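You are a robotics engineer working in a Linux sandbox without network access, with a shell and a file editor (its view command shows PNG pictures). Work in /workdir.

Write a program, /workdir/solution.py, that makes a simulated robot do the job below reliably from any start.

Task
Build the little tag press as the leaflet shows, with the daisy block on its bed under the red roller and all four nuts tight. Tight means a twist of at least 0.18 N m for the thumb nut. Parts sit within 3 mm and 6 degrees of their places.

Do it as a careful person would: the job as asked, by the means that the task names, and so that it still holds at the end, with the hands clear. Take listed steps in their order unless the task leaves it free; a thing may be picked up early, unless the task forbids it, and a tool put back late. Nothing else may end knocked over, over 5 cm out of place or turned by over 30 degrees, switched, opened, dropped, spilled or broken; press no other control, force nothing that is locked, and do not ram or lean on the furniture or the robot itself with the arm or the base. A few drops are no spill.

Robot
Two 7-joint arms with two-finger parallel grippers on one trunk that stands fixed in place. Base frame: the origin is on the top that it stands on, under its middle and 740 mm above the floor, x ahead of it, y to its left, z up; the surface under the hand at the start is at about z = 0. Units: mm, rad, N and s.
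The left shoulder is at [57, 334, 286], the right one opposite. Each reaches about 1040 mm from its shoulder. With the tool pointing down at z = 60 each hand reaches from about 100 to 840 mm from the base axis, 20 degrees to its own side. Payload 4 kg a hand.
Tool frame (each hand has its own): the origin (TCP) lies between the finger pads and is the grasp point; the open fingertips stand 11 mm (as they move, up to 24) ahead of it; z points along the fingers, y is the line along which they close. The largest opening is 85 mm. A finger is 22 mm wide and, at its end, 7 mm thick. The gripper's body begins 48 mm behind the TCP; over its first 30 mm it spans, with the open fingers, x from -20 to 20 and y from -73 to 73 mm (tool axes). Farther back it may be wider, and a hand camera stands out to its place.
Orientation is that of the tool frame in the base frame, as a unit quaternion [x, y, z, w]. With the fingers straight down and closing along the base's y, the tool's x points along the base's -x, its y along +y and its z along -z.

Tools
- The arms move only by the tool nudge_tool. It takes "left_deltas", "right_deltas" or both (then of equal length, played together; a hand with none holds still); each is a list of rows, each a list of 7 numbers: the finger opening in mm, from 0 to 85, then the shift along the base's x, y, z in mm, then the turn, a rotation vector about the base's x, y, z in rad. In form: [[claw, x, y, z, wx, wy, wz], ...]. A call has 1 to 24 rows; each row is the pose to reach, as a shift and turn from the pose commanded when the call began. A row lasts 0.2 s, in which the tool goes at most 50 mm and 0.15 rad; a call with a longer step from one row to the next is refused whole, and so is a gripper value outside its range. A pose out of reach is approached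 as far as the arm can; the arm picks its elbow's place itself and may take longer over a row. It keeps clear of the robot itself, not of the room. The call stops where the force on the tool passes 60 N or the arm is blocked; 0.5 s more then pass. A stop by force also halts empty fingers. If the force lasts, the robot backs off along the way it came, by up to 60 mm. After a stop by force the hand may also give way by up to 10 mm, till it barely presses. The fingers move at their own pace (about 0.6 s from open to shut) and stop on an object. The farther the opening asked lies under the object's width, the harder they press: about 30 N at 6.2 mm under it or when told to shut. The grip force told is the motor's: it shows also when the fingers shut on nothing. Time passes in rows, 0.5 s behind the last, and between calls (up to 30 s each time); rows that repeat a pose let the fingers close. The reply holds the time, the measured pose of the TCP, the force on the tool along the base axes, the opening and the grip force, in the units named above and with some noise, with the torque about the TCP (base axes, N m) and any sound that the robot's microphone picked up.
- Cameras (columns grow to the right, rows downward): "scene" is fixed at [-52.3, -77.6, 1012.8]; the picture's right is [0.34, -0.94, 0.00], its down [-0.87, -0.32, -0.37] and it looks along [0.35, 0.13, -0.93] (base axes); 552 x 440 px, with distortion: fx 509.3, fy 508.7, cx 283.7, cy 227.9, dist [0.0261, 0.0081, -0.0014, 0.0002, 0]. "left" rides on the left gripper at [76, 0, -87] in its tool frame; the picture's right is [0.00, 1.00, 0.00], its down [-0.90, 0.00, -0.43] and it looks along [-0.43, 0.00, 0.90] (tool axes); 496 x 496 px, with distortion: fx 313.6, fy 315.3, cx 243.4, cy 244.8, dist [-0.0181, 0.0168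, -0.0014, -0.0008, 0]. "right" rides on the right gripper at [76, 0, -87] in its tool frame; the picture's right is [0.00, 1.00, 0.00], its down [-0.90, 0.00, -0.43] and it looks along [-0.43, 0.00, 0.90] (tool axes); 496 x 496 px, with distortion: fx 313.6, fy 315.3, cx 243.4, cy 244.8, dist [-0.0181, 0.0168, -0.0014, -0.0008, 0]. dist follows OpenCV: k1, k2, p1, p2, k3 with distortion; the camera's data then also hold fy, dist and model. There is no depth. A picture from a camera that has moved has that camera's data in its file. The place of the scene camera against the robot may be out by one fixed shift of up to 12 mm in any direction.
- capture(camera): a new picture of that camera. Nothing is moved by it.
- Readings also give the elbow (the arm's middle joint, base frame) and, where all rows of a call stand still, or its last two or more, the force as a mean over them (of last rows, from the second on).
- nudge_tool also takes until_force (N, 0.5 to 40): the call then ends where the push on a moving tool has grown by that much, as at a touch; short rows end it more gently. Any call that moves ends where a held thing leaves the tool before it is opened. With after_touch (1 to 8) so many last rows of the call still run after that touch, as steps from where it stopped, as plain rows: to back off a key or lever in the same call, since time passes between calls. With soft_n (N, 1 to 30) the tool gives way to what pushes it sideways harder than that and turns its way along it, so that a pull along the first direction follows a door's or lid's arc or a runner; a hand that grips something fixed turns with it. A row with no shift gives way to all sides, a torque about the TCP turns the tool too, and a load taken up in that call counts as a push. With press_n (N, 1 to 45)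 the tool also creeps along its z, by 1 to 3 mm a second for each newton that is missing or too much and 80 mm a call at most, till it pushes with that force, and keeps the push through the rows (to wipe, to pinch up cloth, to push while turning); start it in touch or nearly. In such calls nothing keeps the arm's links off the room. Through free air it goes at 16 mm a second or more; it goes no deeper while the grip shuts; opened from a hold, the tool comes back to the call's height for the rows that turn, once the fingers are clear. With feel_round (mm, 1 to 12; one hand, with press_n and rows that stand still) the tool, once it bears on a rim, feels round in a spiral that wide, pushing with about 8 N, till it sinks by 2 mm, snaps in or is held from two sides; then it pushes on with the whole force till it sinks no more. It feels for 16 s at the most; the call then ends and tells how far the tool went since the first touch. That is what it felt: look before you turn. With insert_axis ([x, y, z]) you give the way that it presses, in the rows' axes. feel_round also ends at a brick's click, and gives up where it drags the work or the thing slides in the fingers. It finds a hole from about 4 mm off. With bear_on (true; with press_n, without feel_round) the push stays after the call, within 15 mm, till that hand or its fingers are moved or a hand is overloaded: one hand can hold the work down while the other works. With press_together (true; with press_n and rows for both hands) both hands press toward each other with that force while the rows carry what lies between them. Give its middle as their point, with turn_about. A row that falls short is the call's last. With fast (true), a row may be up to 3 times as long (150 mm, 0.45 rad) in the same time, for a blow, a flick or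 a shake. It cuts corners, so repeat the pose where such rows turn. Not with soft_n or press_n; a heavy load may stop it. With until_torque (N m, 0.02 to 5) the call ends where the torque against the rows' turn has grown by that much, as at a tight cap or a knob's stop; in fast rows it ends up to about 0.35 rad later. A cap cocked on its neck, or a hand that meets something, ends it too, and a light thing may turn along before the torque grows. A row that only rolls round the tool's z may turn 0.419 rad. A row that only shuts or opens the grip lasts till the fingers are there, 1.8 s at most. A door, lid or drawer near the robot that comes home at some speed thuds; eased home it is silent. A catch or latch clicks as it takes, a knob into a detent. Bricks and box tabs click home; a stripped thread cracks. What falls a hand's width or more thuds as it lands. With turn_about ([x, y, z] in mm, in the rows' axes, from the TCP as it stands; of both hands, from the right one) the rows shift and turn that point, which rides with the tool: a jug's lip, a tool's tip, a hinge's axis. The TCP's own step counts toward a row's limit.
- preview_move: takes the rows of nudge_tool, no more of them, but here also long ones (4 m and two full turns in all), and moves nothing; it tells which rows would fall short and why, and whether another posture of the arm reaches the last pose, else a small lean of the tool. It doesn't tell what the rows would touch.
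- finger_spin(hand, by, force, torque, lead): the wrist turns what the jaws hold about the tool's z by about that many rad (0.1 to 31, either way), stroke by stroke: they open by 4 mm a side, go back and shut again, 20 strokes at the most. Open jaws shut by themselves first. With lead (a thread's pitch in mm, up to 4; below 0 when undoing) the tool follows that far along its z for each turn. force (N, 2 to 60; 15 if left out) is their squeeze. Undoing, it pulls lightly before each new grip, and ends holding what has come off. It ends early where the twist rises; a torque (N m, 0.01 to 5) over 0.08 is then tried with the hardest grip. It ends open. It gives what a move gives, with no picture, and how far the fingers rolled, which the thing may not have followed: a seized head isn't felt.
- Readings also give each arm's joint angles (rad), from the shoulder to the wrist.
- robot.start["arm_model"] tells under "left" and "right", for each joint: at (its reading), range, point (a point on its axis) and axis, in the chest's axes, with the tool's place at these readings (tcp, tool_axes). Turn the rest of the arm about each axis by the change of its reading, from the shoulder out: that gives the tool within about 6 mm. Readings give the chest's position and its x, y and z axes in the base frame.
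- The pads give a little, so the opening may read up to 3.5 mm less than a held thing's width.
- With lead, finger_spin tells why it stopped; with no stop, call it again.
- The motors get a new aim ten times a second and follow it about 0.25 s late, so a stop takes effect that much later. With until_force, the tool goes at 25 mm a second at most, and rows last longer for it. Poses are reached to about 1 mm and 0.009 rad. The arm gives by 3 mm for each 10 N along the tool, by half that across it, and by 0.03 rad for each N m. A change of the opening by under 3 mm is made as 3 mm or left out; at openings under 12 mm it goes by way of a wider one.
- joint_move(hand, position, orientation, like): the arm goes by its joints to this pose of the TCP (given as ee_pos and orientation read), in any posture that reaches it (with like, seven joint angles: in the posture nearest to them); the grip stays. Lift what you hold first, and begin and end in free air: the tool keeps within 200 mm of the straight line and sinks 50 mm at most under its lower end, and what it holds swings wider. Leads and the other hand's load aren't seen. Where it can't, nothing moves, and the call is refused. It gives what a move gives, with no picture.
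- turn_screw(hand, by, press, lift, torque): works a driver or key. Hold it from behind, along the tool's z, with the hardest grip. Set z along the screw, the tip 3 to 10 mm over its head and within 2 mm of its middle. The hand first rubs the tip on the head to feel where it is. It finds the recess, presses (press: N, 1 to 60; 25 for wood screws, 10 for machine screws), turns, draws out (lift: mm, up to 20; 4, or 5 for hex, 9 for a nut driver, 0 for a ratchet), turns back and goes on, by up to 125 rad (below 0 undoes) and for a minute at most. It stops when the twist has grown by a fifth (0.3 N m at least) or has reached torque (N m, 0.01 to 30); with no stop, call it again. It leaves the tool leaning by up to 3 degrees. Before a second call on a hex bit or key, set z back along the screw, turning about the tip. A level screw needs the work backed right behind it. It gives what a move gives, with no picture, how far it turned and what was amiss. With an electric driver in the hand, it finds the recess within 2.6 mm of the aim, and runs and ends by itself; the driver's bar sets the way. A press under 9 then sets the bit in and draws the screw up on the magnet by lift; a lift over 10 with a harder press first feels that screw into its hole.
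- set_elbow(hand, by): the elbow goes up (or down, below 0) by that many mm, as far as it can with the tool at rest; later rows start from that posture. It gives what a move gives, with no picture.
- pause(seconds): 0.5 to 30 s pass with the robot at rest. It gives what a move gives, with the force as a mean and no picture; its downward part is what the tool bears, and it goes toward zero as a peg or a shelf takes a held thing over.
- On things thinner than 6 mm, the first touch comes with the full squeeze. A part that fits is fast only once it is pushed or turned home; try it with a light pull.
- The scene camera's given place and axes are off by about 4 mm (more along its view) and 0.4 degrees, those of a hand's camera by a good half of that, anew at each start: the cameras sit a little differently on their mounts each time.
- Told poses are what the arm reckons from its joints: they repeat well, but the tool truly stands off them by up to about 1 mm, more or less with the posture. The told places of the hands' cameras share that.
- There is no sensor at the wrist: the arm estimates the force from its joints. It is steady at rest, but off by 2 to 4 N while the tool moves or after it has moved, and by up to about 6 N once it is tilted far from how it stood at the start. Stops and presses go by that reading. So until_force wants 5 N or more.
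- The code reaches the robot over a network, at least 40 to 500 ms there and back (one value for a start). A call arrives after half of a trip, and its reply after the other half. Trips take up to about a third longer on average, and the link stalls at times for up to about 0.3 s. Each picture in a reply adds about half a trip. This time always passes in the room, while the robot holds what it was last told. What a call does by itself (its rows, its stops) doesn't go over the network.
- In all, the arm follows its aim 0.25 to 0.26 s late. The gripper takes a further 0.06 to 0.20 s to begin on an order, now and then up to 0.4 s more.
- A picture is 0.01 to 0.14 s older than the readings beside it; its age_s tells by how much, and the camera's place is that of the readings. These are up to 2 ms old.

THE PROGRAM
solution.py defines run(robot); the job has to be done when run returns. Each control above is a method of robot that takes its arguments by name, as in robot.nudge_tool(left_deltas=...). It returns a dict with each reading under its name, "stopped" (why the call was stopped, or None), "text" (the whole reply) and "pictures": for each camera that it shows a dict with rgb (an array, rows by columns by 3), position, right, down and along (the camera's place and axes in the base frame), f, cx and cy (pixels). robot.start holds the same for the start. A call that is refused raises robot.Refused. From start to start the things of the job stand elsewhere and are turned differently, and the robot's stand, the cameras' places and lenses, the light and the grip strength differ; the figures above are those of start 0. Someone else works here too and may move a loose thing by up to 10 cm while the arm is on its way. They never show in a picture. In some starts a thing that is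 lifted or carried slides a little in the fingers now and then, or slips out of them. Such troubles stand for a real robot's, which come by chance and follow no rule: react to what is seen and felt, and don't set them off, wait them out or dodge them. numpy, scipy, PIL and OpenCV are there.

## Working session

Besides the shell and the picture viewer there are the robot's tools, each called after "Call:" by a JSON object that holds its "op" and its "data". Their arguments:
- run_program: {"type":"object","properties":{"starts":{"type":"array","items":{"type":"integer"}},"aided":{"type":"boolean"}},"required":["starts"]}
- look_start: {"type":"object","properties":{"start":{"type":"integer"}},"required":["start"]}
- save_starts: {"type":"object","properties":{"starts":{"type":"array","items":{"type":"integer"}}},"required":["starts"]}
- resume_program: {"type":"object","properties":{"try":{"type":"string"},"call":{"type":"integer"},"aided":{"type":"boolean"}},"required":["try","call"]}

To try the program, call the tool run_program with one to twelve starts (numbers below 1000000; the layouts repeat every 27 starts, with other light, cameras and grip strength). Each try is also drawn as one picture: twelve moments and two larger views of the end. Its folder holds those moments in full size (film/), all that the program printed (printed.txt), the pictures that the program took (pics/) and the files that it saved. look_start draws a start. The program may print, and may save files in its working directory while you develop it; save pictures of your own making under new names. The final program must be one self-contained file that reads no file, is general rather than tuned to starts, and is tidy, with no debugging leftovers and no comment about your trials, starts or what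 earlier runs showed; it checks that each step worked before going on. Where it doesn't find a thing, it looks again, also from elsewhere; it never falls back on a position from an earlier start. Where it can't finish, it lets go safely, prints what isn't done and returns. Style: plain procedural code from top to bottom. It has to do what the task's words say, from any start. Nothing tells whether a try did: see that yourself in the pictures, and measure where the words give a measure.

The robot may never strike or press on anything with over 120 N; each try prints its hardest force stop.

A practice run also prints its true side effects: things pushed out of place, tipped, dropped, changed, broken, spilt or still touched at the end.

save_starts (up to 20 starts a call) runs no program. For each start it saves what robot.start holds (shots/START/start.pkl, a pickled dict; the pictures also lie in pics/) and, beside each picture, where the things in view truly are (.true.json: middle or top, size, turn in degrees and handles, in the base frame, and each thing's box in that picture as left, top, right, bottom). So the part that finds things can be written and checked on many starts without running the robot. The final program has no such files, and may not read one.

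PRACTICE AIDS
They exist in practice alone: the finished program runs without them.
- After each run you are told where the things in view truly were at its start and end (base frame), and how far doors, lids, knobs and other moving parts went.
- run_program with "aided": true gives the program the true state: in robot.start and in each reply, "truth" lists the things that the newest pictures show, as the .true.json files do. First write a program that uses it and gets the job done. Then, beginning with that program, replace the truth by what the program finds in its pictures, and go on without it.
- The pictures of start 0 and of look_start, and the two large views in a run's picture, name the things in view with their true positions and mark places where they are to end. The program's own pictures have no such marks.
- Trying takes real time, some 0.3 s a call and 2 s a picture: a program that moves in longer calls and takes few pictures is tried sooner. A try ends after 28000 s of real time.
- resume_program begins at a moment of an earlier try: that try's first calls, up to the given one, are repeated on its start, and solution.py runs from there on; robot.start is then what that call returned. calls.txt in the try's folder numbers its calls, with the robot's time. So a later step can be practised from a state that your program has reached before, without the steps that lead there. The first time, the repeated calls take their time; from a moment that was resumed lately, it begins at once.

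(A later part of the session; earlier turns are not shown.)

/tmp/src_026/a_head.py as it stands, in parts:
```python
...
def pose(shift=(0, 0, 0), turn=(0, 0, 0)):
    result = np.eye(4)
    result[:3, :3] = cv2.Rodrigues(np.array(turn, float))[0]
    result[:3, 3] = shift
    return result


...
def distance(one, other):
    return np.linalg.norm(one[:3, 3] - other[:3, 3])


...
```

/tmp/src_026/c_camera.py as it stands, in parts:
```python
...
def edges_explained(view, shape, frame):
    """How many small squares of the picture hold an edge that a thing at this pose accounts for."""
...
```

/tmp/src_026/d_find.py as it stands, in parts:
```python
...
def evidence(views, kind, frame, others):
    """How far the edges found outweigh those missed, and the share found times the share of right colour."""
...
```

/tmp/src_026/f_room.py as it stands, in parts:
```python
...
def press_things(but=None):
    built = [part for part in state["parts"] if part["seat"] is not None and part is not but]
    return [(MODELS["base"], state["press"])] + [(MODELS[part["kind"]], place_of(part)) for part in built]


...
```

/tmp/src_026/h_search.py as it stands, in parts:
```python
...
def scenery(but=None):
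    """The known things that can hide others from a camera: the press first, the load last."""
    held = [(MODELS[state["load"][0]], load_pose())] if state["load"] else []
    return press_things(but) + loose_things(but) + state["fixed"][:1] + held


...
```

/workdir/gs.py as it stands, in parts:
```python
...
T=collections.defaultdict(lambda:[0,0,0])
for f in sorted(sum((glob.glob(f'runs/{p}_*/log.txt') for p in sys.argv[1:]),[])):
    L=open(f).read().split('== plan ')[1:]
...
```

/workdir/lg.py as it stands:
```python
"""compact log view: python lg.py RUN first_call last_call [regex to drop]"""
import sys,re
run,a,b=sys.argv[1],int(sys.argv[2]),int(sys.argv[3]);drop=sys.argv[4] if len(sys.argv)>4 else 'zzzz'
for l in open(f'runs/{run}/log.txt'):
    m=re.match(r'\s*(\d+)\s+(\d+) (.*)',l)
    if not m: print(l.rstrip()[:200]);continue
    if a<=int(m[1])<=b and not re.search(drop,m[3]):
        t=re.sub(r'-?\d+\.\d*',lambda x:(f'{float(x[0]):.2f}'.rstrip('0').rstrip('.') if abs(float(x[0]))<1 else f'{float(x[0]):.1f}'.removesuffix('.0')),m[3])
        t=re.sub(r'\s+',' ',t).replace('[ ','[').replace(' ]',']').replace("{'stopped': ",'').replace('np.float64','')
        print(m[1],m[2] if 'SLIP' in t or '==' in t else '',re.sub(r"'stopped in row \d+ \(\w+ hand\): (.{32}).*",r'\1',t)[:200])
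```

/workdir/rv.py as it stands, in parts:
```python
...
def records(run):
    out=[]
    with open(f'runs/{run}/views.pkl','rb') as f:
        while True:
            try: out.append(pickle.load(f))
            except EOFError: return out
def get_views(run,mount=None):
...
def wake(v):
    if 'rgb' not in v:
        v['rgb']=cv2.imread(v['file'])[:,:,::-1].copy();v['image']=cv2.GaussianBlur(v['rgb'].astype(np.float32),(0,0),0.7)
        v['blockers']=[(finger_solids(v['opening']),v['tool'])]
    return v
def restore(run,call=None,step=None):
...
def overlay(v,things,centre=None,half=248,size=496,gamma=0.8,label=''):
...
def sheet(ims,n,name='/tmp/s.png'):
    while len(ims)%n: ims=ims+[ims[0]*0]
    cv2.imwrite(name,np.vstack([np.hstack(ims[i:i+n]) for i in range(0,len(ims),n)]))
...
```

View /workdir/runs/028_start89/film.png

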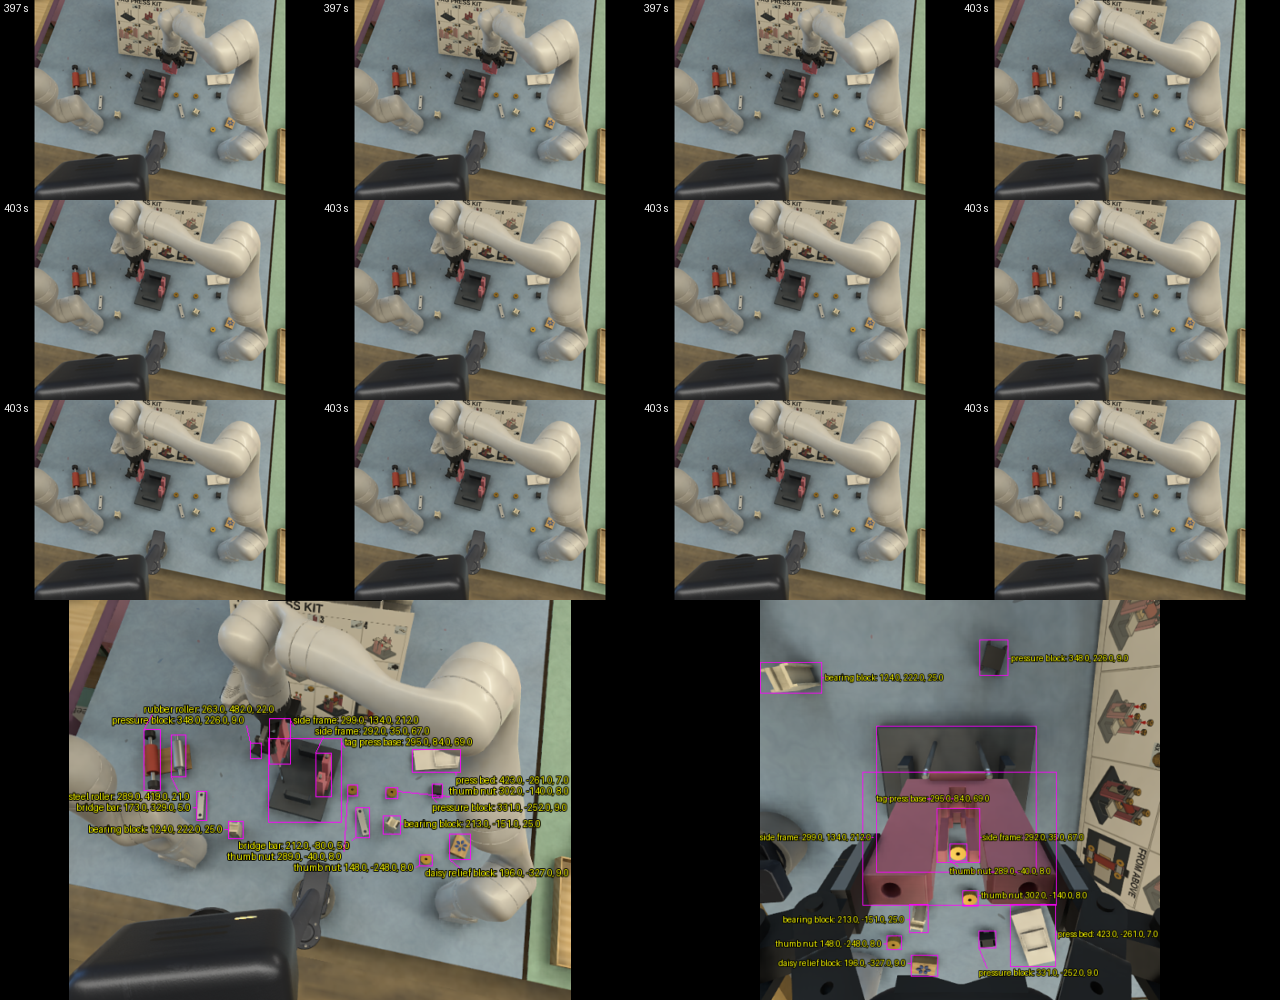

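```bash
cd /workdir; for x in "026_start103 372 384" "026_start86 162 180" "026_start86 368 378" "026_start89 330 342" "025_start63 528 550" "025_start76 316 328"; do echo "-- $x"; python lg.py $x ' load | gauge|at grip|gripped' | cut -c1-170; done
```

```text
-- 026_start103 372 384
374  confirm pressure [-0.42 -2.6 -0 0 0 -1.4] 0.93 0.81
377  gauge pressure [-0.28 -0.08 0.01 0.01 -0.01 -0.01] [-1.3 0.03 1.9 -0.01 -0.48 0.11] 0.89
379  load pressure [0.01 0.03 0 0.02 -0.02 0.07] 0.92 [-0.03 0 0.29 0 -0.48 0.01] 0.92 
379  way left None None
379  by the joints [0.64, 0.48, 0.48, 2.3, -0.5, 0.46, -1.9]
383  load pressure [-0 -0 0 0.07 -0.01 -0.05] 0.8 [0.04 0 0.17 0.02 -0.4 -0] 0.79 
383  press [1.8 0.69 -0.1 0 -0 0.11] 0.68
-- 026_start86 162 180
164  identify frame 36 [(438, 0.88, [377, 178, 10, -84, 50, -47]), (438, 0.88, [377, 178, 10, -84, 50, -47]), (436, 0.88, [377, 178, 10, -84, 50, -47])]
164 456 == plan frame right 90.4 [377.2 177.6 10.2 -83.7 49.8 -47] [0 -9.7 48 -69.3 -69.3 -69.3] [325 -223.2 14.2 -91.1 24.4 -23]
164  way right 11 133.6
167  confirm frame [-0.06 0.03 -0.69 -0 0.29 0.02] 0.58 0.94
170  gauge frame [-0.45 0.23 -0.01 0.75 0.06 0.13] [0.58 -0.1 -2 -0.16 0.31 -0.22] 0.71
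172  load frame [-0 -0 -0.01 -0.01 -0.02 -0.04] 0.75 [0.01 -0 -0.04 -0 -0.05 0] 0.75 
172  way right None None
172  by the joints [1, 1.1, 0.14, 0.91, -0.15, 1.2, -0.4]
172  way right None None
173  move ends None, 'right hand out of reach, approached as far as the arm can': 'row 8 (row 8: joint 4, 6 at its end (1 is at the shoulder); short by 35 mm and 0 rad)'}
177  load frame [0.56 0.12 0.03 -0.68 -0.34 0.05] 0.52 [-0.44 -0.03 2.4 0.65 0.77 0.06] 0.81 SLID
179  set down [-0.05 1.1 0.87 -0.28 -0.09 -0.13]
-- 026_start86 368 378
368  move ends the force on the tool changed by
369  slid [-42.4 56.2 -10.6 -0.15 -0.01 0.04] [-0.2 0.1 6.7]
371  elbow up 35.7 [-12.8 -40.2 22.6] [0.22 -0.01 0.05 -0 0 -0] 1.8
371  way left None None
372  elbow up 13.2 [0 0 0] [-0.04 0 0.2 -0 0 -0] 1.3
372  way left None None
373  elbow up 13.1 [0 0 0] [-0 -0 -0 -0 0 -0] 1.2
373  way left None None
374  elbow up 13.1 [0 0 0] [-0 -0 -0 -0 0 -0] 1.2
374  by the joints [-0.3, 0.68, -0.67, 1.8, 0.52, 1.1, 3.1]
376  elbow up 44.5 [1.1 -0.1 -0.1] [-0.12 0.19 -0.1 0.11 -0.03 -0] 1.1
-- 026_start89 330 342
332  gauge bearing [0.28 -0.02 0.01 0.15 -0.07 0.12] [-0.41 0.04 0.6 0.1 0.14 0.05] 0.87
334  load bearing [0.03 -0.01 0 -0.04 -0.02 -0.1] 0.75 [-0.39 -0.01 0.61 0.02 0.25 0.06] 0.8 
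335  elbow up 38.7 [-27.9 2 14.8] [0.19 0.33 0.17 -0 0 -0] 2.4
335  way right None None
336  elbow up 23.9 [1 -0.1 -0.7] [-0.07 -0.11 0.11 -0 0 -0] 1.2
336  way right None None
337  elbow up 24.5 [0 0 0] [-0.02 0 -0.1 -0 0 -0] 1.3
337  way right None None
338  elbow up 24.6 [0 0 0] [0 0 0 -0 0 -0] 1.2
338  by the joints [1.1, 0.82, -0.58, 1.6, 0.59, 0.7, 3]
340  elbow up 51.3 [0 0 0] [0.01 -0.1 -0.2 -0 -0 -0] 1.2
341  way right 17 409.8
-- 025_start63 528 550
529  check 'the twist at the wrist rose to the torque asked for', 'fingers rolled': 0.02, 'strokes': 2}
535  press [-0.06 0.43 -0.26 -0 -0 -0.07] 0.75
535  in seat nut [-0 0.04 -0.21 -0.94 -0.25 -0] 0.91
535  ######## step 16 nut cpu 77
535 1586 == plan nut right 97.9 [622.2 -267.7 15 -79.1 -161.7 0] [0 -13.8 -8.6 -42.9 42.9 82.4] [490 -267.5 12.8 -90 0 0]
535  way right None None
535  by the joints [1.2, 0.3, 0.41, 1.9, -0.13, 0.99, -0.91]
537  way right 17 409.8
539  elbow up 55.7 [17.7 54 51.7] [-0.16 -0.14 0.12 -0 -0 0] 3.4
541  confirm nut [0.89 0.61 0 -0 0 -0] 0.85 0.79
544  gauge nut [0.14 -0.09 0.01 0.05 -0.01 0.05] [-0.94 0.01 1.3 -0.06 -0.14 -0.3] 0.86
546  load nut [-0.02 -0.04 -0 -0.01 -0.02 -0.12] 0.88 [0.2 0 -0.15 -0 -0.18 -0.01] 0.9 
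546  by the joints [-0.79, 1.1, -0.73, 2.1, 0.61, -0.43, 0.58]
548  way right 17 410.1
550  load nut [-0.02 0.03 -0 -0.04 -0.01 -0.15] 0.85 [0.04 -0 -0.04 -0 -0.03 -0] 0.85 
-- 025_start76 316 328
319  confirm pressure [2 1.9 -0 -0 0 1.1] 0.8 0.73
322  gauge pressure [-0.19 -0.05 0 0.07 -0.01 0.03] [-1.1 -0.01 2.8 -0.07 -0.17 -0.14] 0.79
324  load pressure [-0.12 -0 0 -0.03 0.01 -0.09] 0.87 [-0.5 0.01 0.5 -0.01 0.35 -0.09] 0.87 
324  way left None None
324  by the joints [0.46, 0.45, 0.25, 2.3, -0.28, 0.4, -2.1]
328  load pressure [0.13 0.04 0 -0.04 0.02 0.07] 0.59 [0.69 0.02 0.13 0.04 -1.6 -0.05] 0.71 SLID
328  press [1.4 0.33 -0.26 0 0 0.06] 0.69
```

```bash
cd /workdir; python lg.py 026_start86 296 660 ' way |elbow up| load | gauge|at grip|gripped| press | hover' | cut -c1-190
```

```text
299  press [-0.35 -0.03 -0.15 0 -0 -0.01] 0.73
299  in seat daisy [-0.06 -0.02 0.15 -0.33 -0.09 0.46] 0.85
301  press [-0.06 -0.01 -0.23 -0 -0 -0] 0.69
301  bed [1 -0.24 51.6 -0.02 0.03 -0.21] 0.85
301  ######## step 6 bearing cpu 76
301 728 == plan bearing left 0.55 [410 140 0 0 0 0] [0 0 59.5 180 0 0] False
301  way left 10 184
303  confirm bearing [-0.01 -3 -0 0 0 2.5] 0 -0.2
303  way left 6 217.9
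305  way left 11 218.7
308  hunt bearing 2 [(0.64, [389, 260, 11, -85, -36, 36]), (0.62, [427, 312, -0, 0, -0, 67])]
308  way left 13 203
310  way left 11 140
313  way left 11 140
316  identify bearing 70 [(300, 0.96, [428, 313, 0, -0, 0, 65]), (300, 0.96, [428, 313, 0, -0, 0, 65]), (300, 0.96, [428, 313, 0, -0, 0, 65])]
316 755 == plan bearing left 0.57 [441.9 236.9 -0 0 -0 111.8] [0 0 59.5 0 180 0] False
316  way left 18 140
321  confirm bearing [17.9 24.7 -0 0 -0 -2.1] 0.05 -0.17
321  way left 5 217.9
323  way left 14 218.5
327  hunt bearing 2 [(0.61, [389, 260, 11, -85, -36, 36]), (0.46, [353, 295, 11, -42, 100, -100])]
327  way left 7 202.1
329  way left 11 140
332  way left 11 140
335  identify bearing 38 [(210, 0.88, [389, 260, 11, -85, -36, 36]), (210, 0.88, [389, 260, 11, -85, -36, 36]), (208, 0.88, [389, 260, 11, -85, -36, 36])]
335 796 == plan bearing left 0.67 [427.6 312.5 0 -0 0 65.3] [0 0 59.5 180 0 0] False
335  way left 20 140
340  confirm bearing [0.59 -0.33 -0 0 0 0.27] 0.9 0.78
343  gauge bearing [-0.61 0.25 -0 0.78 -0.05 -0.3] [0.23 0.02 0.52 0.12 -0.52 0.15] 0.86
345  load bearing [0.04 -0.19 -0 -0.11 0.08 0.7] 0.85 [-0.35 0.01 0.52 0.01 0.51 -0.05] 0.85 
345  way left 19 228
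350  load bearing [0.09 0.06 0 0.03 0.06 -0.1] 0.86 [-0.17 0 0.22 0.01 0.12 -0.02] 0.86 
350  press [-0.14 0.22 -0.08 -0 -0 -0.04] 0.83
352  load bearing [-0.12 -0 -0 -0.07 -0.01 -0.15] 0.85 [0.04 -0 -0.09 -0 -0.01 0.02] 0.86 
352  press [-0.03 -0.3 -0.17 -0 -0 0.03] 0.8
352  hover [-0.21 -0.13 86.2 -0.01 -0.04 -0.16]
354  load bearing [0.01 -0.03 0 -0.04 0.01 0.01] 0.85 [-0.09 -0.02 0.21 0 0.01 0.06] 0.84 
354  press [0.12 0.09 -0.16 -0 -0 -0.04] 0.81
354  hover [-0.1 -0.06 78.9 -0.05 -0.05 0.36]
358  down [0.09 -0.07 0.09 0.04 -0.13 0.36] [-1.6 0.1 7.2]
363  press [-0.08 -0.21 -0.11 -0 -0 -0.06] 0.79
363  in seat bearing [0.3 -0.01 0.23 0.37 0.68 0.37] 0.89
363  ######## step 7 bearing cpu 95
363 849 == slide bearing left [389 259.7 11 -84.7 -36 36] [373.1 276.7 45.5 -43.7 -163.1 -4.4] [64.7 26.8 0]
363  way left 14 204.9
368  move ends the force on the tool changed by
369  slid [-42.4 56.2 -10.6 -0.15 -0.01 0.04] [-0.2 0.1 6.7]
371  way left None None
372  way left None None
373  way left None None
374  by the joints [-0.3, 0.68, -0.67, 1.8, 0.52, 1.1, 3.1]
379  way left 11 217.6
383  hunt bearing 2 [(0.7, [454, 286, 11, -85, -36, 36]), (0.59, [418, 321, 11, -42, 100, -100])]
383  way left 6 203.4
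385  way left 11 140
388  way left 11 140
392  identify bearing 72 [(264, 0.93, [454, 287, 11, -85, -36, 36]), (262, 0.93, [454, 287, 11, -85, -36, 36]), (260, 0.93, [454, 287, 11, -85, -36, 36])]
392 926 == plan bearing left 78.7 [453.6 286.6 11 -84.7 -35.8 35.8] [0 -13 28 -69.3 69.3 69.3] [415.2 -100 11 -69.3 -69.3 69.3]
392  way left 13 133.5
396  confirm bearing [-0.08 0 -0.37 -0 -0.08 -0] 0.9 0.96
399  gauge bearing [-0.14 -0.09 0.01 -0.16 0.01 -0.03] [-0.41 -0.02 0.64 -0.19 -0.13 -0.05] 0.88
401  load bearing [-0.05 -0.06 0 -0.18 -0.02 0.07] 0.88 [-0.09 0 0.2 0.01 -0.15 0] 0.93 
401  way left 25 96
403  load bearing [-0.04 0.08 0 -0.01 0.12 -0.14] 0.97 [-0.16 0.01 0.17 0.01 0.37 -0.03] 0.97 
405  set down [-0.39 -0.3 -0.72 -0.04 0.13 0.01]
408 964 == plan bearing left 46.5 [415.2 -100 11 -69.3 -69.3 69.3] [0 -14.8 42.9 -100.8 -100.8 -41.8] [390 -20 0 0 0 150]
408  way left 20 96
413  confirm bearing [-0.73 -0 -1.6 -0 0.02 0] 0.95 0.74
416  gauge bearing [0.27 0.16 0 -0.33 -0.11 -0.47] [-0.21 0.06 0.35 -0.45 -0.21 -0.48] 0.61
418  load bearing [-0.06 0.04 -0 -0.31 0.01 -0.48] 0.79 [-0.04 -0 0.05 -0.01 -0 -0] 0.81 
418  way left 22 96
423  load bearing [0.08 -0.07 0 -0.22 0.01 0.02] 0.92 [0 0 -0 -0 0 -0] 0.92 
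425  set down [0.69 -0.25 -0.14 -0.22 -0.22 0.05]
428 1005 == plan bearing right 1.5 [390 -20 0 0 0 150] [0 0 59.5 0 180 0] False
428  way left 34 430
432  way right 34 429.8
434  confirm bearing [-2.4 -1.3 -0 -0 -0 -0.41] 0.92 0.93
437  gauge bearing [-0.9 -0.03 0 0.05 -0.09 0.33] [-0.74 -0.08 1.8 0 -0.06 0.38] 0.83
439  load bearing [-0.09 0.01 -0 -0.05 0.08 -0.12] 0.85 [-0.15 -0 0.03 -0 0.23 -0] 0.85 
439  way right 15 228
443  load bearing [0.22 0 0.01 0.16 -0.07 0.07] 0.79 [0.17 0.01 0.36 0.02 -0.47 -0.02] 0.8 
443  press [1.6 1.1 -0.16 0 -0 -0.27] 0.69
445  load bearing [0.22 -0.05 0 -0.08 -0.11 0.13] 0.81 [0.23 -0.01 0.28 0.01 -0.55 0.02] 0.88 
445  press [-0.34 -0.31 -0.2 0 -0 -0.1] 0.67
445  hover [0.4 -0.91 85.9 0.24 0.11 0.04]
447  load bearing [0.05 0 0 0.02 -0.1 -0.02] 0.81 [0.13 -0 0.31 0.02 -0.39 0.04] 0.88 
447  press [0.07 0.1 -0.22 0 -0 -0.01] 0.63
447  hover [0.1 0.23 78.8 -0.17 -0.41 0.07]
451  move ends the force on the tool changed by
451  down [-0.61 0.1 0.18 -0.1 0 0.07] [2.4 1 2.5]
456  press [0.35 -0.15 -0.18 0 0 -0.06] 0.67
456  in seat bearing [-0.85 -0.92 0.37 -0.69 -0.71 0.89] 0.87
456  ######## step 8 rubber cpu 118
456  way right 5 204.4
458  press [0.24 -0.05 -0.19 0 -0 -0] 0.59
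458  bed [1 -0.34 51.8 0.02 -0.06 0.09] 0.78
458 1060 == plan rubber left 13.9 [335.4 422.8 21.7 -0 0 27.9] [0 0 12.8 180 0 0] False
458  way right 43 430
461  way left 16 429.2
463  confirm rubber [-2.2 -3.2 -0.01 -0 -0 -2.4] 0.68 0.79
466  gauge rubber [0.37 0.01 -0.01 -0.01 0.18 0.3] [0.02 0.01 -1.4 -0 0.05 0.02] 0.69
468  load rubber [-0.02 -0.12 -0 0.03 -0.01 0.1] 0.69 [-0.77 0.1 1.9 -0.03 1.8 -0.09] 0.68 
469  TEST DROP [52.4 -40.6 171.4 -0.31 -0.17 -85.3]
470   SOUND thud
470 1092 SLIPPED [305.1 135.2 171.2] None, 'heard': 'thud'}
472  way left 3 233.9
474  way left 14 217.6
478  hunt rubber 2 []
478  clumps [[313.2, 135.2, 68]]
478  way left 6 203.5
480  way left 11 190
483  way left 11 190.2
486  press [-1.9 -0.49 -0.17 0 -0 -0.16] 0.64
486  identify rubber 34 [(303, 0.82, [315, 133, 64, -2, 44, 4]), (297, 0.81, [315, 133, 64, -2, 44, 4]), (293, 0.81, [315, 133, 64, -1, 44, 4])]
486 1119 == slide rubber right [314.9 133.3 64.1 -1.5 43.9 3.8] [274.8 130.6 146.3 0 180 0] [26.8 64.7 0]
486  way left 24 430
487  way right 46 430.3
496  move ends None} [0.16 -0.32 37 0.11 0.11 0]
496  slid [-26.9 65 40.4 -0.11 0 0.11] [1.2 -0.1 1.1]
497  way right 3 217.9
499  way right 26 217.8
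505  hunt rubber 2 [(0.05, [336, 127, 22, 0, 0, -1]), (0.03, [310, 155, 78, -0, 0, 152])]
505  way right 6 202.4
507  way right 29 186.9
514  way right 11 186.2
517  identify rubber 38 [(144, 0.64, [333, 135, 50, 1, 35, -4]), (130, 0.63, [333, 135, 50, 1, 35, -4]), (-79, 0.42, [332, 135, 53, 1, 39, -4])]
517 1203 == plan rubber left 47.7 [332.7 134.7 49.8 -23.1 35.5 3.8] [0 0 17.8 180 0 0] [370 -60 16 0 0 60]
517  way right 52 430
520  way left 25 430.1
522  confirm rubber [-8.8 -1.4 -7.5 0.13 0.08 -0.16] 0.47 0.85
522 1228 == slide rubber right [321.6 131 49.8 -23.1 35.5 3.6] [275 137.4 121.6 84.9 147.1 -8.5] [64.7 26.8 0]
522  way left 25 430
523  way right 47 430
529  move ends None} [-0.52 0.75 27.2 0 -0 0]
529  slid [-9.4 70.2 32.8 0.36 0.13 0.15] [1.5 0.7 2.5]
530  way right 5 228
532  way right 11 217.4
535  hunt rubber 2 [(0.21, [370, 132, 22, -0, 0, 12]), (0.11, [389, 146, 16, -0, 0, 164])]
535  way right 6 203.3
537  way right 29 171.2
544  way right 11 171.9
547  identify rubber 38 [(318, 0.82, [367, 140, 42, 0, 24, -1]), (317, 0.82, [367, 140, 42, 0, 24, -1]), (317, 0.82, [367, 140, 42, 0, 24, -1])]
547 1295 == plan rubber right 27.2 [367 140 41.5 0.12 23.6 -0.57] [0 0 12.8 180 0 0] [410 180 16 0 0 60]
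547  way right 9 172
549  confirm rubber [-1.7 -0.22 -0.72 0.1 0 -0.22] 0.77 0.81
552  gauge rubber [-0.5 0 -0.01 -0 0.02 0.32] [0.51 -0.01 -2.1 0 1 0.32] 0.76
554  load rubber [0.02 0.02 -0.01 -0.01 0.18 -0.05] 0.71 [0.07 -0 -0.23 0.01 0.15 -0.02] 0.72 
554  way right 12 118
557  load rubber [-0 0 0 -0 0.01 -0.11] 0.78 [0.01 -0 -0.02 0 0.02 0] 0.79 
559  set down [-0.24 0.38 -0.83 0.2 0.22 -0.07]
562 1329 == plan rubber right 0 [410 180 16 0 0 60] [0 0 12.8 180 0 0] False
564  confirm rubber [4.2 1.5 -0 -0 -0 0.05] 0.66 0.72
567  gauge rubber [0.56 0.04 0 -0.01 -0.05 0.1] [-0.48 -0.04 0.13 0.01 -0.02 0.04] 0.41
569  load rubber [-0.12 -0.08 0 0.02 0.1 0.01] 0.35 [-4.3 0.03 1.9 -0.01 1.8 0.01] 0.71 SLID
569  way right 16 184
573  load rubber [0.01 -0.02 -0 0.01 0.07 0.05] 0.71 [0.01 -0.01 -0.05 0 0.04 0.01] 0.71 
573  press [0.74 1.2 -0.07 0 0 0.23] 0.64
575  load rubber [-0 0.04 0 -0.02 0.02 -0.03] 0.74 [0 0 0 -0 0.01 -0] 0.75 
575  press [-0 -0.33 -0.17 0 0 0.1] 0.61
575  hover [0.18 -0.08 42.4 0.07 -0.26 -0.13]
577  load rubber [-0.02 0.05 0 -0.02 0.04 -0.04] 0.74 [-0.14 0.05 -0.22 -0.03 -1.7 -0.17] 0.76 
577  press [-0.13 -0.02 -0.19 0 -0 0.01] 0.56
577  hover [-0.43 0.01 35.6 0.05 0.16 -0.09]
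581  move ends the force on the tool changed by
581  down [0.43 -0.57 1.2 -0.28 -0.42 0.37] [1.7 0.5 -1.9]
586  press [-0.84 0.48 -0.15 0 -0 -0.34] 0.48
586  in seat rubber [0.15 -0.1 -2.2 -0 -0.36 -0.19] 0.84
586  ######## step 9 pressure cpu 186
586 1371 == plan pressure right 0.02 [369.9 247.9 -0 -0 0 76.9] [0 0 34 180 0 0] False
586  way right 12 205
590  confirm pressure [20.1 10 -0 -0 -0 -1.4] 0.09 -0.2
590  way right 6 215.1
592  way right 11 214.8
595  hunt pressure 2 [(0.56, [322, 295, -0, -0, 0, 113]), (0.47, [324, 299, 19, -152, 96, -0])]
595  way right 5 202.7
597  way right 11 140
600  way right 14 131.7
604  identify pressure 38 [(122, 0.8, [325, 296, -4, -1, 0, 114]), (122, 0.8, [325, 296, -4, -1, 0, 114]), (122, 0.8, [325, 296, -4, -1, 0, 114])]
604 1405 == plan pressure right 6.1 [324.7 296.3 -4.4 -0.54 0.09 113.8] [0 0 34 180 0 0] False
604  way right 16 128
608  confirm pressure [-0.22 0.47 0 -0 -0 0.3] 0.97 0.85
611  gauge pressure [-1.9 -0.06 -0.01 0.12 -0.03 -0.32] [0.95 0.05 -1.3 0.03 -0.05 0.07] 0.78
613  load pressure [-0.03 0.05 -0 0.03 0 0.05] 0.83 [0.01 -0 -0.03 -0.01 -0.01 0.01] 0.83 
613  way right 13 206
615  load pressure [0.89 0.05 0.01 0.01 0.11 0.22] 0.58 [-1.2 0.03 2.9 -0.07 -0.04 -0.09] 0.75 SLID
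615  press [2.3 -1 0.03 0 -0 -0.07] 0.63
617  load pressure [-0.09 -0.12 0 0.07 -0.01 -0.36] 0.69 [-0.24 -0.02 0.38 0.01 -0.17 -0.06] 0.67 
617  press [0.15 -0.78 -0 0 -0 0.18] 0.61
617  hover [0.35 0.53 35 0.17 -0.35 0.1]
619  load pressure [0.2 -0.02 -0 -0.01 0.06 0.04] 0.64 [1.1 0.09 -1.8 -0.01 0.77 0.2] 0.7 
619  press [0.03 -0.06 -0.08 0 -0 0.03] 0.61
619  hover [0.23 0.4 28.8 0.15 0.08 0.03]
622  move ends the force on the tool changed by
623  load pressure [-0.14 -0.03 -0 0.05 -0.01 -0.03] 0.65 [0.68 0 -1.4 -0.03 1.1 0] 0.72 
623  down [-0.39 -0.07 14.5 0.19 0.08 0.06] [0.9 1.2 0.6]
626  load pressure [-0.07 0.06 0 0 -0.02 -0.07] 0.61 [-0.83 -0.04 0.96 -0.02 0.24 -0.05] 0.64 
626  press [0.08 0.03 0.02 0 -0 -0.02] 0.61
626  hover [-0.33 0.05 35.3 0.19 0.1 0.15]
628  load pressure [0.1 -0.03 -0 -0.09 0.03 0.07] 0.75 [0.04 -0 -0.43 -0.01 0.54 -0] 0.72 
628  press [-0.11 -0.08 -0.05 0 -0 -0.05] 0.64
628  hover [0.81 -0.23 28.3 -0.45 -0.34 0.13]
631  move ends the force on the tool changed by
632  load pressure [-0.03 0.01 -0 -0.01 -0 0.11] 0.65 [0.85 0.01 -1.6 -0.02 1.1 0.05] 0.78 SLID
632  down [1.4 -0.03 16.1 0.07 -1 -0.03] [1.2 1.6 1.5]
635  load pressure [-0.05 0.07 0 0.01 0 0.1] 0.68 [-0.34 -0 0.48 0.01 -0.14 -0.05] 0.68 
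635  press [0.12 0.01 -0.06 0 -0 0.07] 0.61
635  hover [-0.35 0.19 34.9 0.14 0.03 -0.2]
637  load pressure [0.1 -0.08 0 -0.01 0.02 -0.2] 0.57 [-0.89 0.01 -0.15 0.01 2.6 0.03] 0.62 
637  press [-0.01 0.15 0.1 0 -0 0.01] 0.63
637  hover [0.52 -0.22 29.7 -0.44 -0.08 -0.01]
639  move ends the force on the tool changed by
640  load pressure [-0.09 -0.11 -0 -0 0 -0.16] 0.64 [0.19 -0 -0.55 0.01 0.65 -0.01] 0.68 
640  down [1 -0.34 16.2 -0.03 -0.32 0.07] [0.8 0.9 0.6]
643  load pressure [-0.07 0.12 0 -0.02 -0 0.25] 0.68 [-1.6 -0.06 1.7 -0.01 0.47 -0.22] 0.75 
643  press [0.09 -0.14 -0.03 0 -0 0.02] 0.62
643  hover [0.32 -0.35 34.5 -0.06 0.17 -0.11]
645  load pressure [0.01 0.01 0 0.01 0.01 -0.1] 0.66 [-0.5 0.01 0.21 -0.01 0.83 0.02] 0.64 
645  press [-0.11 -0.17 -0.02 0 -0 -0] 0.62
645  hover [-0.23 0.34 29.1 0.04 -0.24 -0.09]
648  down [-1.9 -0.08 2.8 0.12 0 -0.01] [-0.3 -1.5 2.9]
653  press [0.5 0.23 -0.06 0 -0 0.16] 0.63
653  in seat pressure [0.13 -0.02 -0.43 -0.49 0.32 -0.64] 0.62
653  ######## step 10 pressure cpu 200
653 1484 == plan pressure right 8.5 [211.5 229.6 -0 -0 -0 11.1] [0 0 34 180 0 0] False
653  way right 10 205.4
656  confirm pressure [1.7 0.57 -0 0 0 -1.2] 0.87 0.77
659  gauge pressure [0.91 0.22 0 -0.04 -0 0.22] [-1.8 -0.12 2.3 0.16 -0.33 -0.53] 0.56
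```

```bash
cd /workdir; python lg.py 026_start91 755 862 ' way |elbow up|at grip|gripped| press |move ends' | cut -c1-170; echo; python lg.py 026_start89 1078 1232 ' way |elbow up|gripped|move ends| load ' | cut -c1-170
```

```text
755 1420 SLIPPED [251.1 280.2 30.2] None}
757  way right 6 217.9
759  way right 11 218.3
762  hunt nut 2 [(0.74, [251, 278, -0, -0, -0, -0]), (0.49, [251, 281, 15, -0, -180, -0])]
762  way right 6 202.7
764  way right 29 129.6
771  way right 11 140
774  identify nut 38 [(116, 0.93, [251, 280, -3, -0, 0, -108]), (116, 0.93, [251, 280, -3, -0, 0, -67]), (114, 0.92, [251, 280, -3, -0, 0, -87])]
774 1449 == plan nut right 34.4 [250.5 280.1 -3.1 -0.34 0.46 -107.8] [0 0 28.2 127.3 -127.3 0] [250 280 0 0 0 60]
774  way right 7 129.2
776  confirm nut [0.83 -0.39 -0 0 -0.02 2.3] 0.98 0.84
779  gauge nut [-0.64 -0 -0 0.09 -0.01 -0] [0.35 0.01 -0.58 0.07 0.19 -0] 0.94
781  load nut [-0.08 0.04 0 0.05 0.03 -0] 0.97 [-0.19 0.01 0.17 0.01 0.21 -0] 0.97 
781  way right 23 74
786  load nut [0.01 0.01 0 0.08 -0 -0] 0.95 [-0.06 0 0.19 0 -0.23 0] 0.95 
788  set down [-0.04 0.38 -0.86 0.01 -0.05 -0.26]
791 1480 == plan nut right 0 [250 280 0 0 0 60] [0 0 27.2 127.3 -127.3 0] False
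793  confirm nut [-0.19 -0.83 -0 -0 -0 2.3] 0.99 0.85
796  gauge nut [-0.29 0.02 0 -0.01 0.02 -0] [-1.4 0.02 1.9 0.14 0.27 -0] 0.91
798  load nut [-0.07 0.02 0 0.14 0.04 -0] 0.97 [-0.35 -0 0.41 0.01 0.19 -0.01] 0.99 
798  way right 12 206
800  load nut [-0.09 -0.03 0 0.02 0.1 0.01] 0.96 [-0.39 0.02 0.35 0.03 0.5 -0.01] 0.97 
800  press [0.65 -2.5 0.06 0 0 -0.31] 0.47
802  load nut [-0.03 0.01 0 0.02 0.09 0.01] 0.94 [-0.4 0.02 0.45 0.01 0.28 -0.01] 0.93 
802  press [0.57 0.23 0.07 0 0 0.62] 0.45
802  hover [-0.03 0.21 26.5 -0.04 -0.27 -0.63]
804  load nut [0 -0.06 0 0.01 0.08 0.02] 0.93 [-0.22 0.02 0.09 0.02 0.51 -0.01] 0.94 
804  press [-0.24 -0.02 0.08 0 0 -0.26] 0.47
804  hover [-0.05 -0.14 20.6 -0.12 -0.29 0.07]
807  load nut [-0.04 0.03 0 -0.03 0.06 -0] 1 [-0.31 0.02 0.33 0.01 0.24 -0.01] 1 
807  down [-0.74 0.12 9.5 -0.2 0.2 0.07] [-0.4 -0.4 1.1]
810  load nut [-0.04 0.02 0 0 0.07 0] 0.97 [-0.33 0.02 0.39 0.02 0.19 -0.01] 0.97 
810  press [0.26 0.1 0.07 0 0 0.17] 0.48
810  hover [-0.44 -0.04 26.4 0.19 0.21 -0.1]
812  load nut [0.01 -0.04 0 0.01 0.06 0.02] 0.97 [-0.19 0.01 0.12 0.01 0.34 -0.01] 0.97 
812  press [-0.2 -0.12 0.07 0 0 -0.17] 0.47
812  hover [-0.03 0.06 20 -0.31 -0.28 0.17]
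815  load nut [-0.05 0.02 0 -0.02 0.05 -0] 1 [-0.18 0.01 0.14 0.01 0.26 -0.01] 1 
815  down [0.34 -0.02 10.9 -0.04 0.21 0.05] [-0.9 -0.4 1.3]
818  load nut [-0.04 0.02 0 0.01 0.04 -0] 0.97 [-0.29 0.01 0.39 0.01 0.06 -0.01] 0.96 
818  press [-0.3 -0.25 0.09 0 0 -0.42] 0.47
818  hover [0.23 0.26 26.9 -0.08 0.21 0.48]
820  load nut [0.01 -0.06 0 0 0.04 0.02] 0.94 [-0.16 0.02 0.13 0.01 0.21 -0.01] 0.96 
820  press [0.48 -0.06 0.1 0 0 0.61] 0.45
820  hover [-0.28 -0.04 19.6 0 -0.25 -0.61]
823  load nut [-0.02 0.02 0 -0.02 0.03 -0] 0.96 [-0.14 0.01 0.17 0.01 0.07 -0] 0.97 
823  down [0.22 -1.4 11.2 -0.15 0.11 -0.03] [-1.9 0.3 2.3]
826  load nut [-0.03 0.04 0 -0.01 0.03 -0.01] 0.94 [-0.26 0.01 0.42 0.01 -0.13 -0.01] 0.93 
826  press [0.23 0.25 0.09 0 0 0.11] 0.45
826  hover [-0.26 -0.34 26.6 -0.18 0.12 -0.14]
828  load nut [0.03 -0.04 0 0.02 0.02 0.01] 0.94 [-0.07 0 0.09 -0 0.05 -0] 0.96 
828  press [-0.48 0.15 0.09 0 0 -0.32] 0.49
828  hover [-0.07 -0.01 20.8 0.39 -0.22 0.17]
831  load nut [-0.05 0 0 -0.03 0.03 0] 0.99 [-0.11 0.01 0.06 0.01 0.2 -0] 0.97 
831  down [-0.07 1.4 11.1 -0.23 0.14 0.17] [-0.6 2 0.3]
833  put away
833  way right 9 206
835  load nut [-0.03 0.05 0 0.05 0.02 -0.01] 0.96 [-0.18 0 0.31 0 -0.11 -0] 0.97 
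837  set down [0.43 -0.26 -0.05 0.11 -0.05 -0.18]
840 1566 == plan nut right 0.55 [190 160 0 0 0 90] [0 0 27.2 173.9 46.6 0] False
840  way right 14 140
844  confirm nut [1.6 1.5 -0 0 -0 -2.3] 0.93 0.83
847  gauge nut [-0.31 0.04 0 -0.02 0.03 -0] [-1.6 -0.1 2 0.05 0.42 0.02] 0.97
849  load nut [-0 -0.01 0 0.02 0.03 0] 0.97 [-0.3 -0 0.49 0 -0.14 -0] 0.96 
849  way right 11 206
851  load nut [-0.06 -0.01 0 -0.03 0.07 0] 0.97 [-0.34 0.02 0.42 0.01 0.2 -0] 0.97 
851  press [0.18 2.1 -0.04 -0 0 -0.75] 0.46
853  load nut [-0.02 0 0 -0.01 0.06 -0] 0.98 [-0.31 0.01 0.41 0.01 0.11 -0] 0.99 
853  press [0.07 -0.26 -0.05 -0 0 1] 0.44
853  hover [1.3 0.76 27 -0.01 -0.17 -0.98]
855  load nut [-0.03 -0.01 0 -0 0.05 0] 0.98 [-0.27 0.01 0.36 0.01 0.1 -0] 0.99 
855  press [-0.19 -0.2 -0.15 -0 0 -0.94] 0.46
855  hover [-1.2 -0.82 20.2 -0.14 -0.27 0.88]
858  down [-0.49 -0.09 6.4 0.17 0.08 -0.2] [-1 0.7 0.4]

1078  press [0.22 -0.28 0.07 -0 0 -0.2] 0.65
1078  in seat pressure [-0.12 -0.22 -0.27 0.2 -0.09 0.01] 0.79
1078  ######## step 11 bar cpu 240
1078 2782 == plan bar left 0.35 [214 -78.9 -0 0 -0 22.4] [0 0 25.8 180 0 0] False
1078  way left 23 205.4
1084  confirm bar [-2.4 -0.44 -0 0 -0 1.7] 0.93 0.8
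1085  at grip [0.13 -1.1 0 0.02 -0.11 -0.07] [-1.2 0 -0.3]
1087  gauge bar [-0.02 0.06 0.01 0 0.07 -0.11] [-0.63 0.01 1.3 -0 -0.59 -0.02] 0.89
1089  load bar [-0.05 -0.07 0 -0.01 0.04 -0.1] 0.93 [0.02 0.01 -0.17 -0 0.2 -0] 0.91 
1089  way left 24 188.8
1096  load bar [0.05 -0.07 -0 -0 -0.02 0.11] 0.91 [0.11 -0.01 -0.32 0.01 0.18 0.02] 0.92 
1096  press [0.5 -0.11 0.03 -0 0 0.33] 0.6
1098  load bar [-0.01 0.01 -0 -0.03 0.03 -0.01] 0.96 [0.14 -0.01 -0.44 0.01 0.34 0.01] 0.94 
1098  press [-0.42 0.06 -0.04 -0 0 0.03] 0.63
1098  hover [-0.26 -0.7 36.5 0.08 -0.11 0.03]
1100  load bar [-0.01 0.04 -0 -0.03 0.05 0.01] 0.89 [0.29 0.02 -0.95 -0.05 0.75 -0.1] 0.89 
1100  press [-0.15 -0 -0.04 -0 0 -0.01] 0.65
1100  hover [0.61 0.43 30.3 0.05 -0.16 0.03]
1103  load bar [-0.16 -0.05 -0 0.01 0.03 0.11] 0.88 [0.27 -0.01 -0.98 0.01 0.78 0.02] 0.93 
1103  down [-0.46 -0.04 21.2 -0.07 0.15 -0.09] [-0.3 -0.4 1.4]
1106  load bar [0 0.01 -0 -0.04 0.17 -0.05] 0.95 [0.23 -0.03 -0.87 -0.01 0.82 0.01] 0.95 
1106  press [-0.21 -0.28 -0.03 -0 0 -0.07] 0.66
1106  hover [-0.18 0.09 35.9 -0.11 -0.01 0.04]
1108  load bar [-0.03 -0.02 -0 -0.11 0.1 0.03] 0.94 [0.21 0.04 -0.72 0.05 0.63 -0.13] 0.89 
1108  press [0.18 0.07 -0.02 -0 0 0.03] 0.61
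1108  hover [0.1 -0.77 30.7 -0.22 -0.11 0.09]
1112  down [0.65 -0.13 0.19 -0.45 -0.12 -0.03] [-2.6 1.2 1.3]
1117  press [-0.1 0.13 0.07 -0 0 0.08] 0.64
1117  in seat bar [0.37 -0.06 -0.34 -0.35 -0.23 -0.49] 0.9
1117  ######## step 12 bar cpu 242
1117 2845 == plan bar right 8.3 [176 329 -0 -0 -0 12.6] [0 0 25.8 180 0 0] False
1117  way left 31 430
1122  way right 67 429.8
1125  confirm bar [-1.4 1 -0 -0 -0 -0.32] 0.82 0.84
1126  at grip [0.14 -0.16 0.1 0.11 0.01 0.55] [-0.5 0.2 1.8]
1127  bad grip 0
1129  way right 7 206
1131  way right 8 206
1134  hunt bar 2 [(0.6, [165, 272, -0, 0, 0, 14])]
1134  way right 37 203.2
1145  way right 29 123.6
1152  way right 11 123.2
1155  identify bar 68 [(176, 0.89, [165, 272, 0, -0, 0, -166]), (174, 0.88, [165, 272, 0, -0, 0, -166]), (12, 0.52, [165, 269, 3, -56, -7, 13])]
1155 2929 == plan bar right 39.8 [164.6 272.1 0 -0 0 -166.1] [-3.8 0 26.5 0 170 0] [350 240 0 0 0 0]
1155  way right 11 119.6
1158  confirm bar [-0.75 0.29 -0 -0 0 -0.13] 0.91 0.77
1159  at grip [0.15 0.41 -0.3 0.15 0.19 0.01] [0.2 0.3 0.2]
1161  gauge bar [0.14 0.17 0 -0.03 0.03 -0.3] [-0.54 -0.07 0.99 0.11 -0.05 0.24] 0.82
1163  load bar [0.08 0.08 0 0 -0.07 -0.19] 0.78 [-0.3 -0.04 0.81 0.02 -0.75 0.08] 0.77 
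1163  way right 22 96
1168  load bar [0.01 0.01 0 -0.03 -0.04 -0.35] 0.72 [-0.65 -0.04 1.4 -0.02 -0.78 -0.02] 0.74 
1170  set down [0.35 0.91 0.25 0.3 0 0.19]
1173 2968 == plan bar right 0 [350 240 0 0 0 0] [0 0 25.8 180 0 0] False
1173  way right 20 96
1178  confirm bar [1.8 -0.02 -0 0 -0 -0.95] 0.86 0.77
1179  at grip [-0.06 0.02 -0.1 -0.35 -0.34 0.15] [-0.8 -0.2 0.6]
1181  gauge bar [0.22 -0.09 0 0.07 0.03 -0.01] [-0.48 0.05 0.96 0.04 -0.26 -0.05] 0.79
1183  load bar [0.15 0.07 0 -0.01 -0.05 0.15] 0.8 [-0.28 0.02 0.92 -0.02 -0.81 -0.07] 0.79 
1183  way right 8 188.7
1185  load bar [-0.15 -0.02 -0 -0.07 -0.01 -0.09] 0.84 [0.03 -0 -0.16 0 0.13 0.02] 0.87 
1185  press [1.1 0.87 -0.05 0 0 -0.46] 0.63
1187  load bar [0.03 -0.06 -0 -0.02 0.01 -0.07] 0.92 [0.17 -0 -0.57 0.03 0.44 0.01] 0.9 
1187  press [0.01 0.25 -0.1 0 0 -0.01] 0.61
1187  hover [0.11 -0.13 37.1 0.23 -0.2 0.05]
1189  load bar [0.01 0.01 -0 -0.08 -0.01 0.05] 0.89 [0.12 -0.02 -0.4 0 0.29 0.02] 0.85 
1189  press [0.16 0.27 0.01 0 0 0.04] 0.6
1189  hover [-0.06 0.06 29.8 -0.1 0.26 -0.04]
1193  down [-0.04 -0.14 0.3 -0.32 0.02 0.07] [0.5 -0.9 3.5]
1198  press [0.19 -0.06 -0.06 0 0 -0.03] 0.63
1198  in seat bar [-0.41 -0.05 -0.19 -0.23 -0.57 0.1] 0.92
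1198  ######## step 13 nut cpu 254
1198 3009 == plan nut left 1.8 [302.9 -139.1 0 0 0 0] [0 0 27.2 127.3 -127.3 0] False
1198  way right 46 430
1200  way left 46 429.6
1204  confirm nut [-1.4 -2.2 -0 0 -0 0] 0.96 0.84
1205  at grip [0.09 0.77 0.27 0.08 -0.24 0.16] [0.3 0.6 0.5]
1207  gauge nut [-0.61 -0.01 0.01 0.04 0.04 0] [-0.98 -0.01 1.3 -0.05 0.24 0] 0.97
1209  load nut [-0.01 -0.02 0 -0.05 0.02 0] 0.97 [-0.23 0 0.39 -0.02 -0.14 -0] 0.99 
1209  way left 16 190.5
1212  load nut [0.01 -0.02 0 -0.03 0.05 0] 0.96 [-0.51 0.02 0.63 -0.01 0.23 -0] 0.97 
1212  press [-1.2 -1.2 0.14 -0 0 0.01] 0.65
1214  load nut [-0.02 -0.02 0 -0.01 0.03 0] 0.93 [-0.39 0.03 0.53 -0.05 0.08 -0] 0.94 
1214  press [-0.03 0.09 0.1 -0 0 -0.03] 0.65
1214  hover [0.59 0.08 27.4 -0.22 -0.31 0.26]
1216  load nut [0.03 -0.01 0 -0.03 0.03 0] 0.94 [-0.48 0.04 0.74 -0.04 -0.14 -0.01] 0.94 
1216  press [-0 -0.24 0.19 -0 0 0] 0.66
1216  hover [-0.33 0.01 20.1 -0.05 0.53 -0.31]
1219  load nut [-0.11 0.04 0 -0 0.04 -0.01] 0.87 [-0.79 0.03 0.83 0 0.69 -0.01] 0.92 
1219  down [0.04 0.9 11.4 -0.29 -0.28 0.27] [0.7 0.3 0.9]
1222  load nut [-0.02 -0.04 0 0.02 0.07 0] 0.92 [-0.7 0.05 0.45 -0.01 1.1 -0.01] 0.95 
1222  press [-0.09 0.13 0.09 -0 0 0] 0.65
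1222  hover [0.26 0.42 26.4 0.09 -0.04 -0.31]
1224  load nut [-0.02 0.02 0 0 0.06 -0] 0.95 [-0.75 0.05 0.51 0.03 1.1 -0.01] 0.95 
1224  press [-0.04 0.08 0.16 -0 0 -0.02] 0.66
1224  hover [0.3 0.48 20.1 -0.08 -0.05 0.4]
1227  down [0.28 -0.76 6.4 0.01 0.41 0.4] [-0.4 1.8 0.7]
1232  press [0.19 0.04 0.1 -0 0 0.03] 0.68
1232  in seat nut [0.09 -0.13 3.5 1.1 0.76 -0] 0.88
1232  ######## step 14 nut cpu 257
1232 3068 == plan nut left 2.2 [149.1 -247.1 -0 0 -0 -0] [0 0 27.2 173.9 46.6 0] False
1232  way left 23 230.9
```

```bash
cd /workdir; export OMP_NUM_THREADS=1 OPENBLAS_NUM_THREADS=1; cat > /tmp/pv.py <<'EOF'
exec(open('rv.py').read().split("if __name__")[0])
run=sys.argv[1]; V=get_views(run); ims=[]
for c in map(int,sys.argv[2:]):
    restore(run,c); R=[r for r in records(run) if r['tag']=='press' and r['call']==c]
    state['press']=R[-1]['things'][0][1]
    th=press_things()
    ims.append(overlay(V[c],th))
sheet(ims,min(3,len(ims)))
EOF
python /tmp/pv.py 026_start91 804 820 853
```

```text
(no output)
```

View /tmp/s.png

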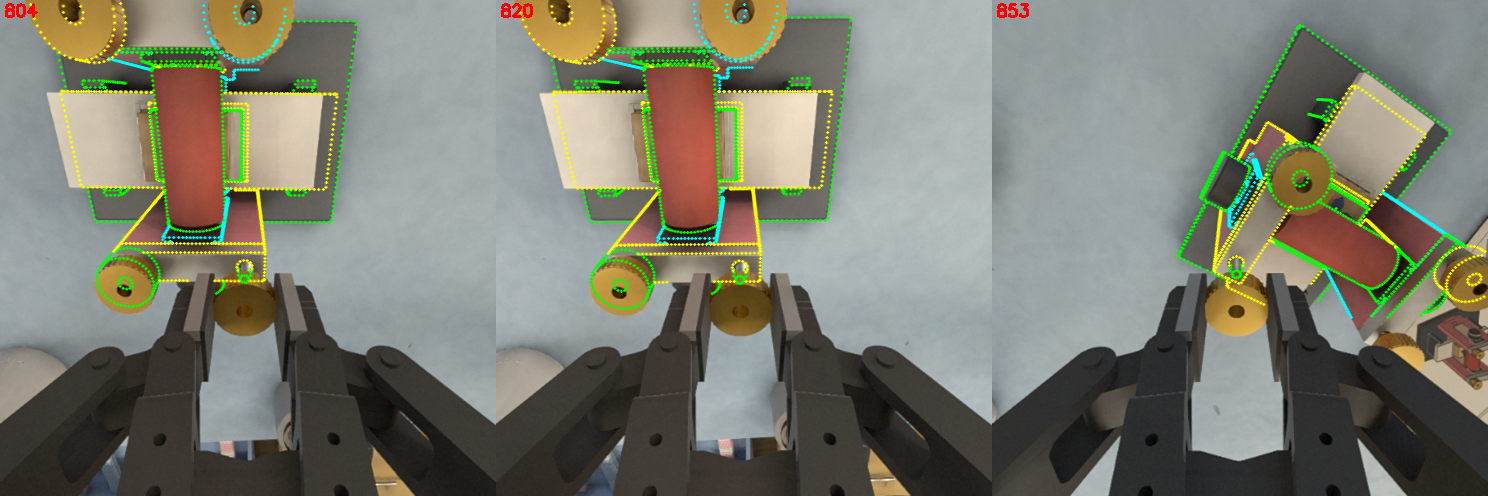

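```bash
cd /workdir; export OMP_NUM_THREADS=1 OPENBLAS_NUM_THREADS=1; cat > fl.py <<'EOF'
"""flip test on logged views: python fl.py PREFIX..."""
exec(open('rv.py').read().split("if __name__")[0])
import os
out=[]
for run in sorted(os.path.basename(r) for p in sys.argv[2:] for r in glob.glob(f'runs/{p}_*')):
    try: V=get_views(run); R=records(run); restore(run,step=1)
    except Exception as e: print(run,'skip',repr(e)[:60]); continue
    for r in R:
        if r['tag'] not in ('confirm','gauge') or r['call'] not in V: continue
        kind,frame=r['things'][0]
        if kind not in ('pressure','bearing','nut','daisy','bed','frame'): continue
        v=wake(dict(V[r['call']]))
        state.update(press=r['press'],parts=r['parts'],load=None)
        m=MODELS[kind]['middle']
        others=[t for t in scenery() if not (t[0] is MODELS[kind] and distance(t[1],frame)<15)]
        flipped=frame@pose(m,PI*X)@pose(-m)
        e=[evidence([v],kind,f,others) for f in (frame,flipped)]
        x=[edges_explained(v,MODELS[kind],f) for f in (frame,flipped)]
        out.append((run,r['call'],r['tag'],kind,round(frame[2,2],1),e[0][0],e[1][0],e[0][1],e[1][1],*x))
pickle.dump(out,open(sys.argv[1],'wb'))
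EOF
(python fl.py /tmp/fl_a.pkl 026 022 > /tmp/fl_a.txt 2>&1 &) ; python fl.py /tmp/fl_b.pkl 025 020; sleep 20; cat /tmp/fl_a.txt; ls -la /tmp/fl_*.pkl
```

```text
-rw-r--r-- 1 agent agent 92338 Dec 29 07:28 /tmp/fl_a.pkl
-rw-r--r-- 1 agent agent 66848 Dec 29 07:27 /tmp/fl_b.pkl
```

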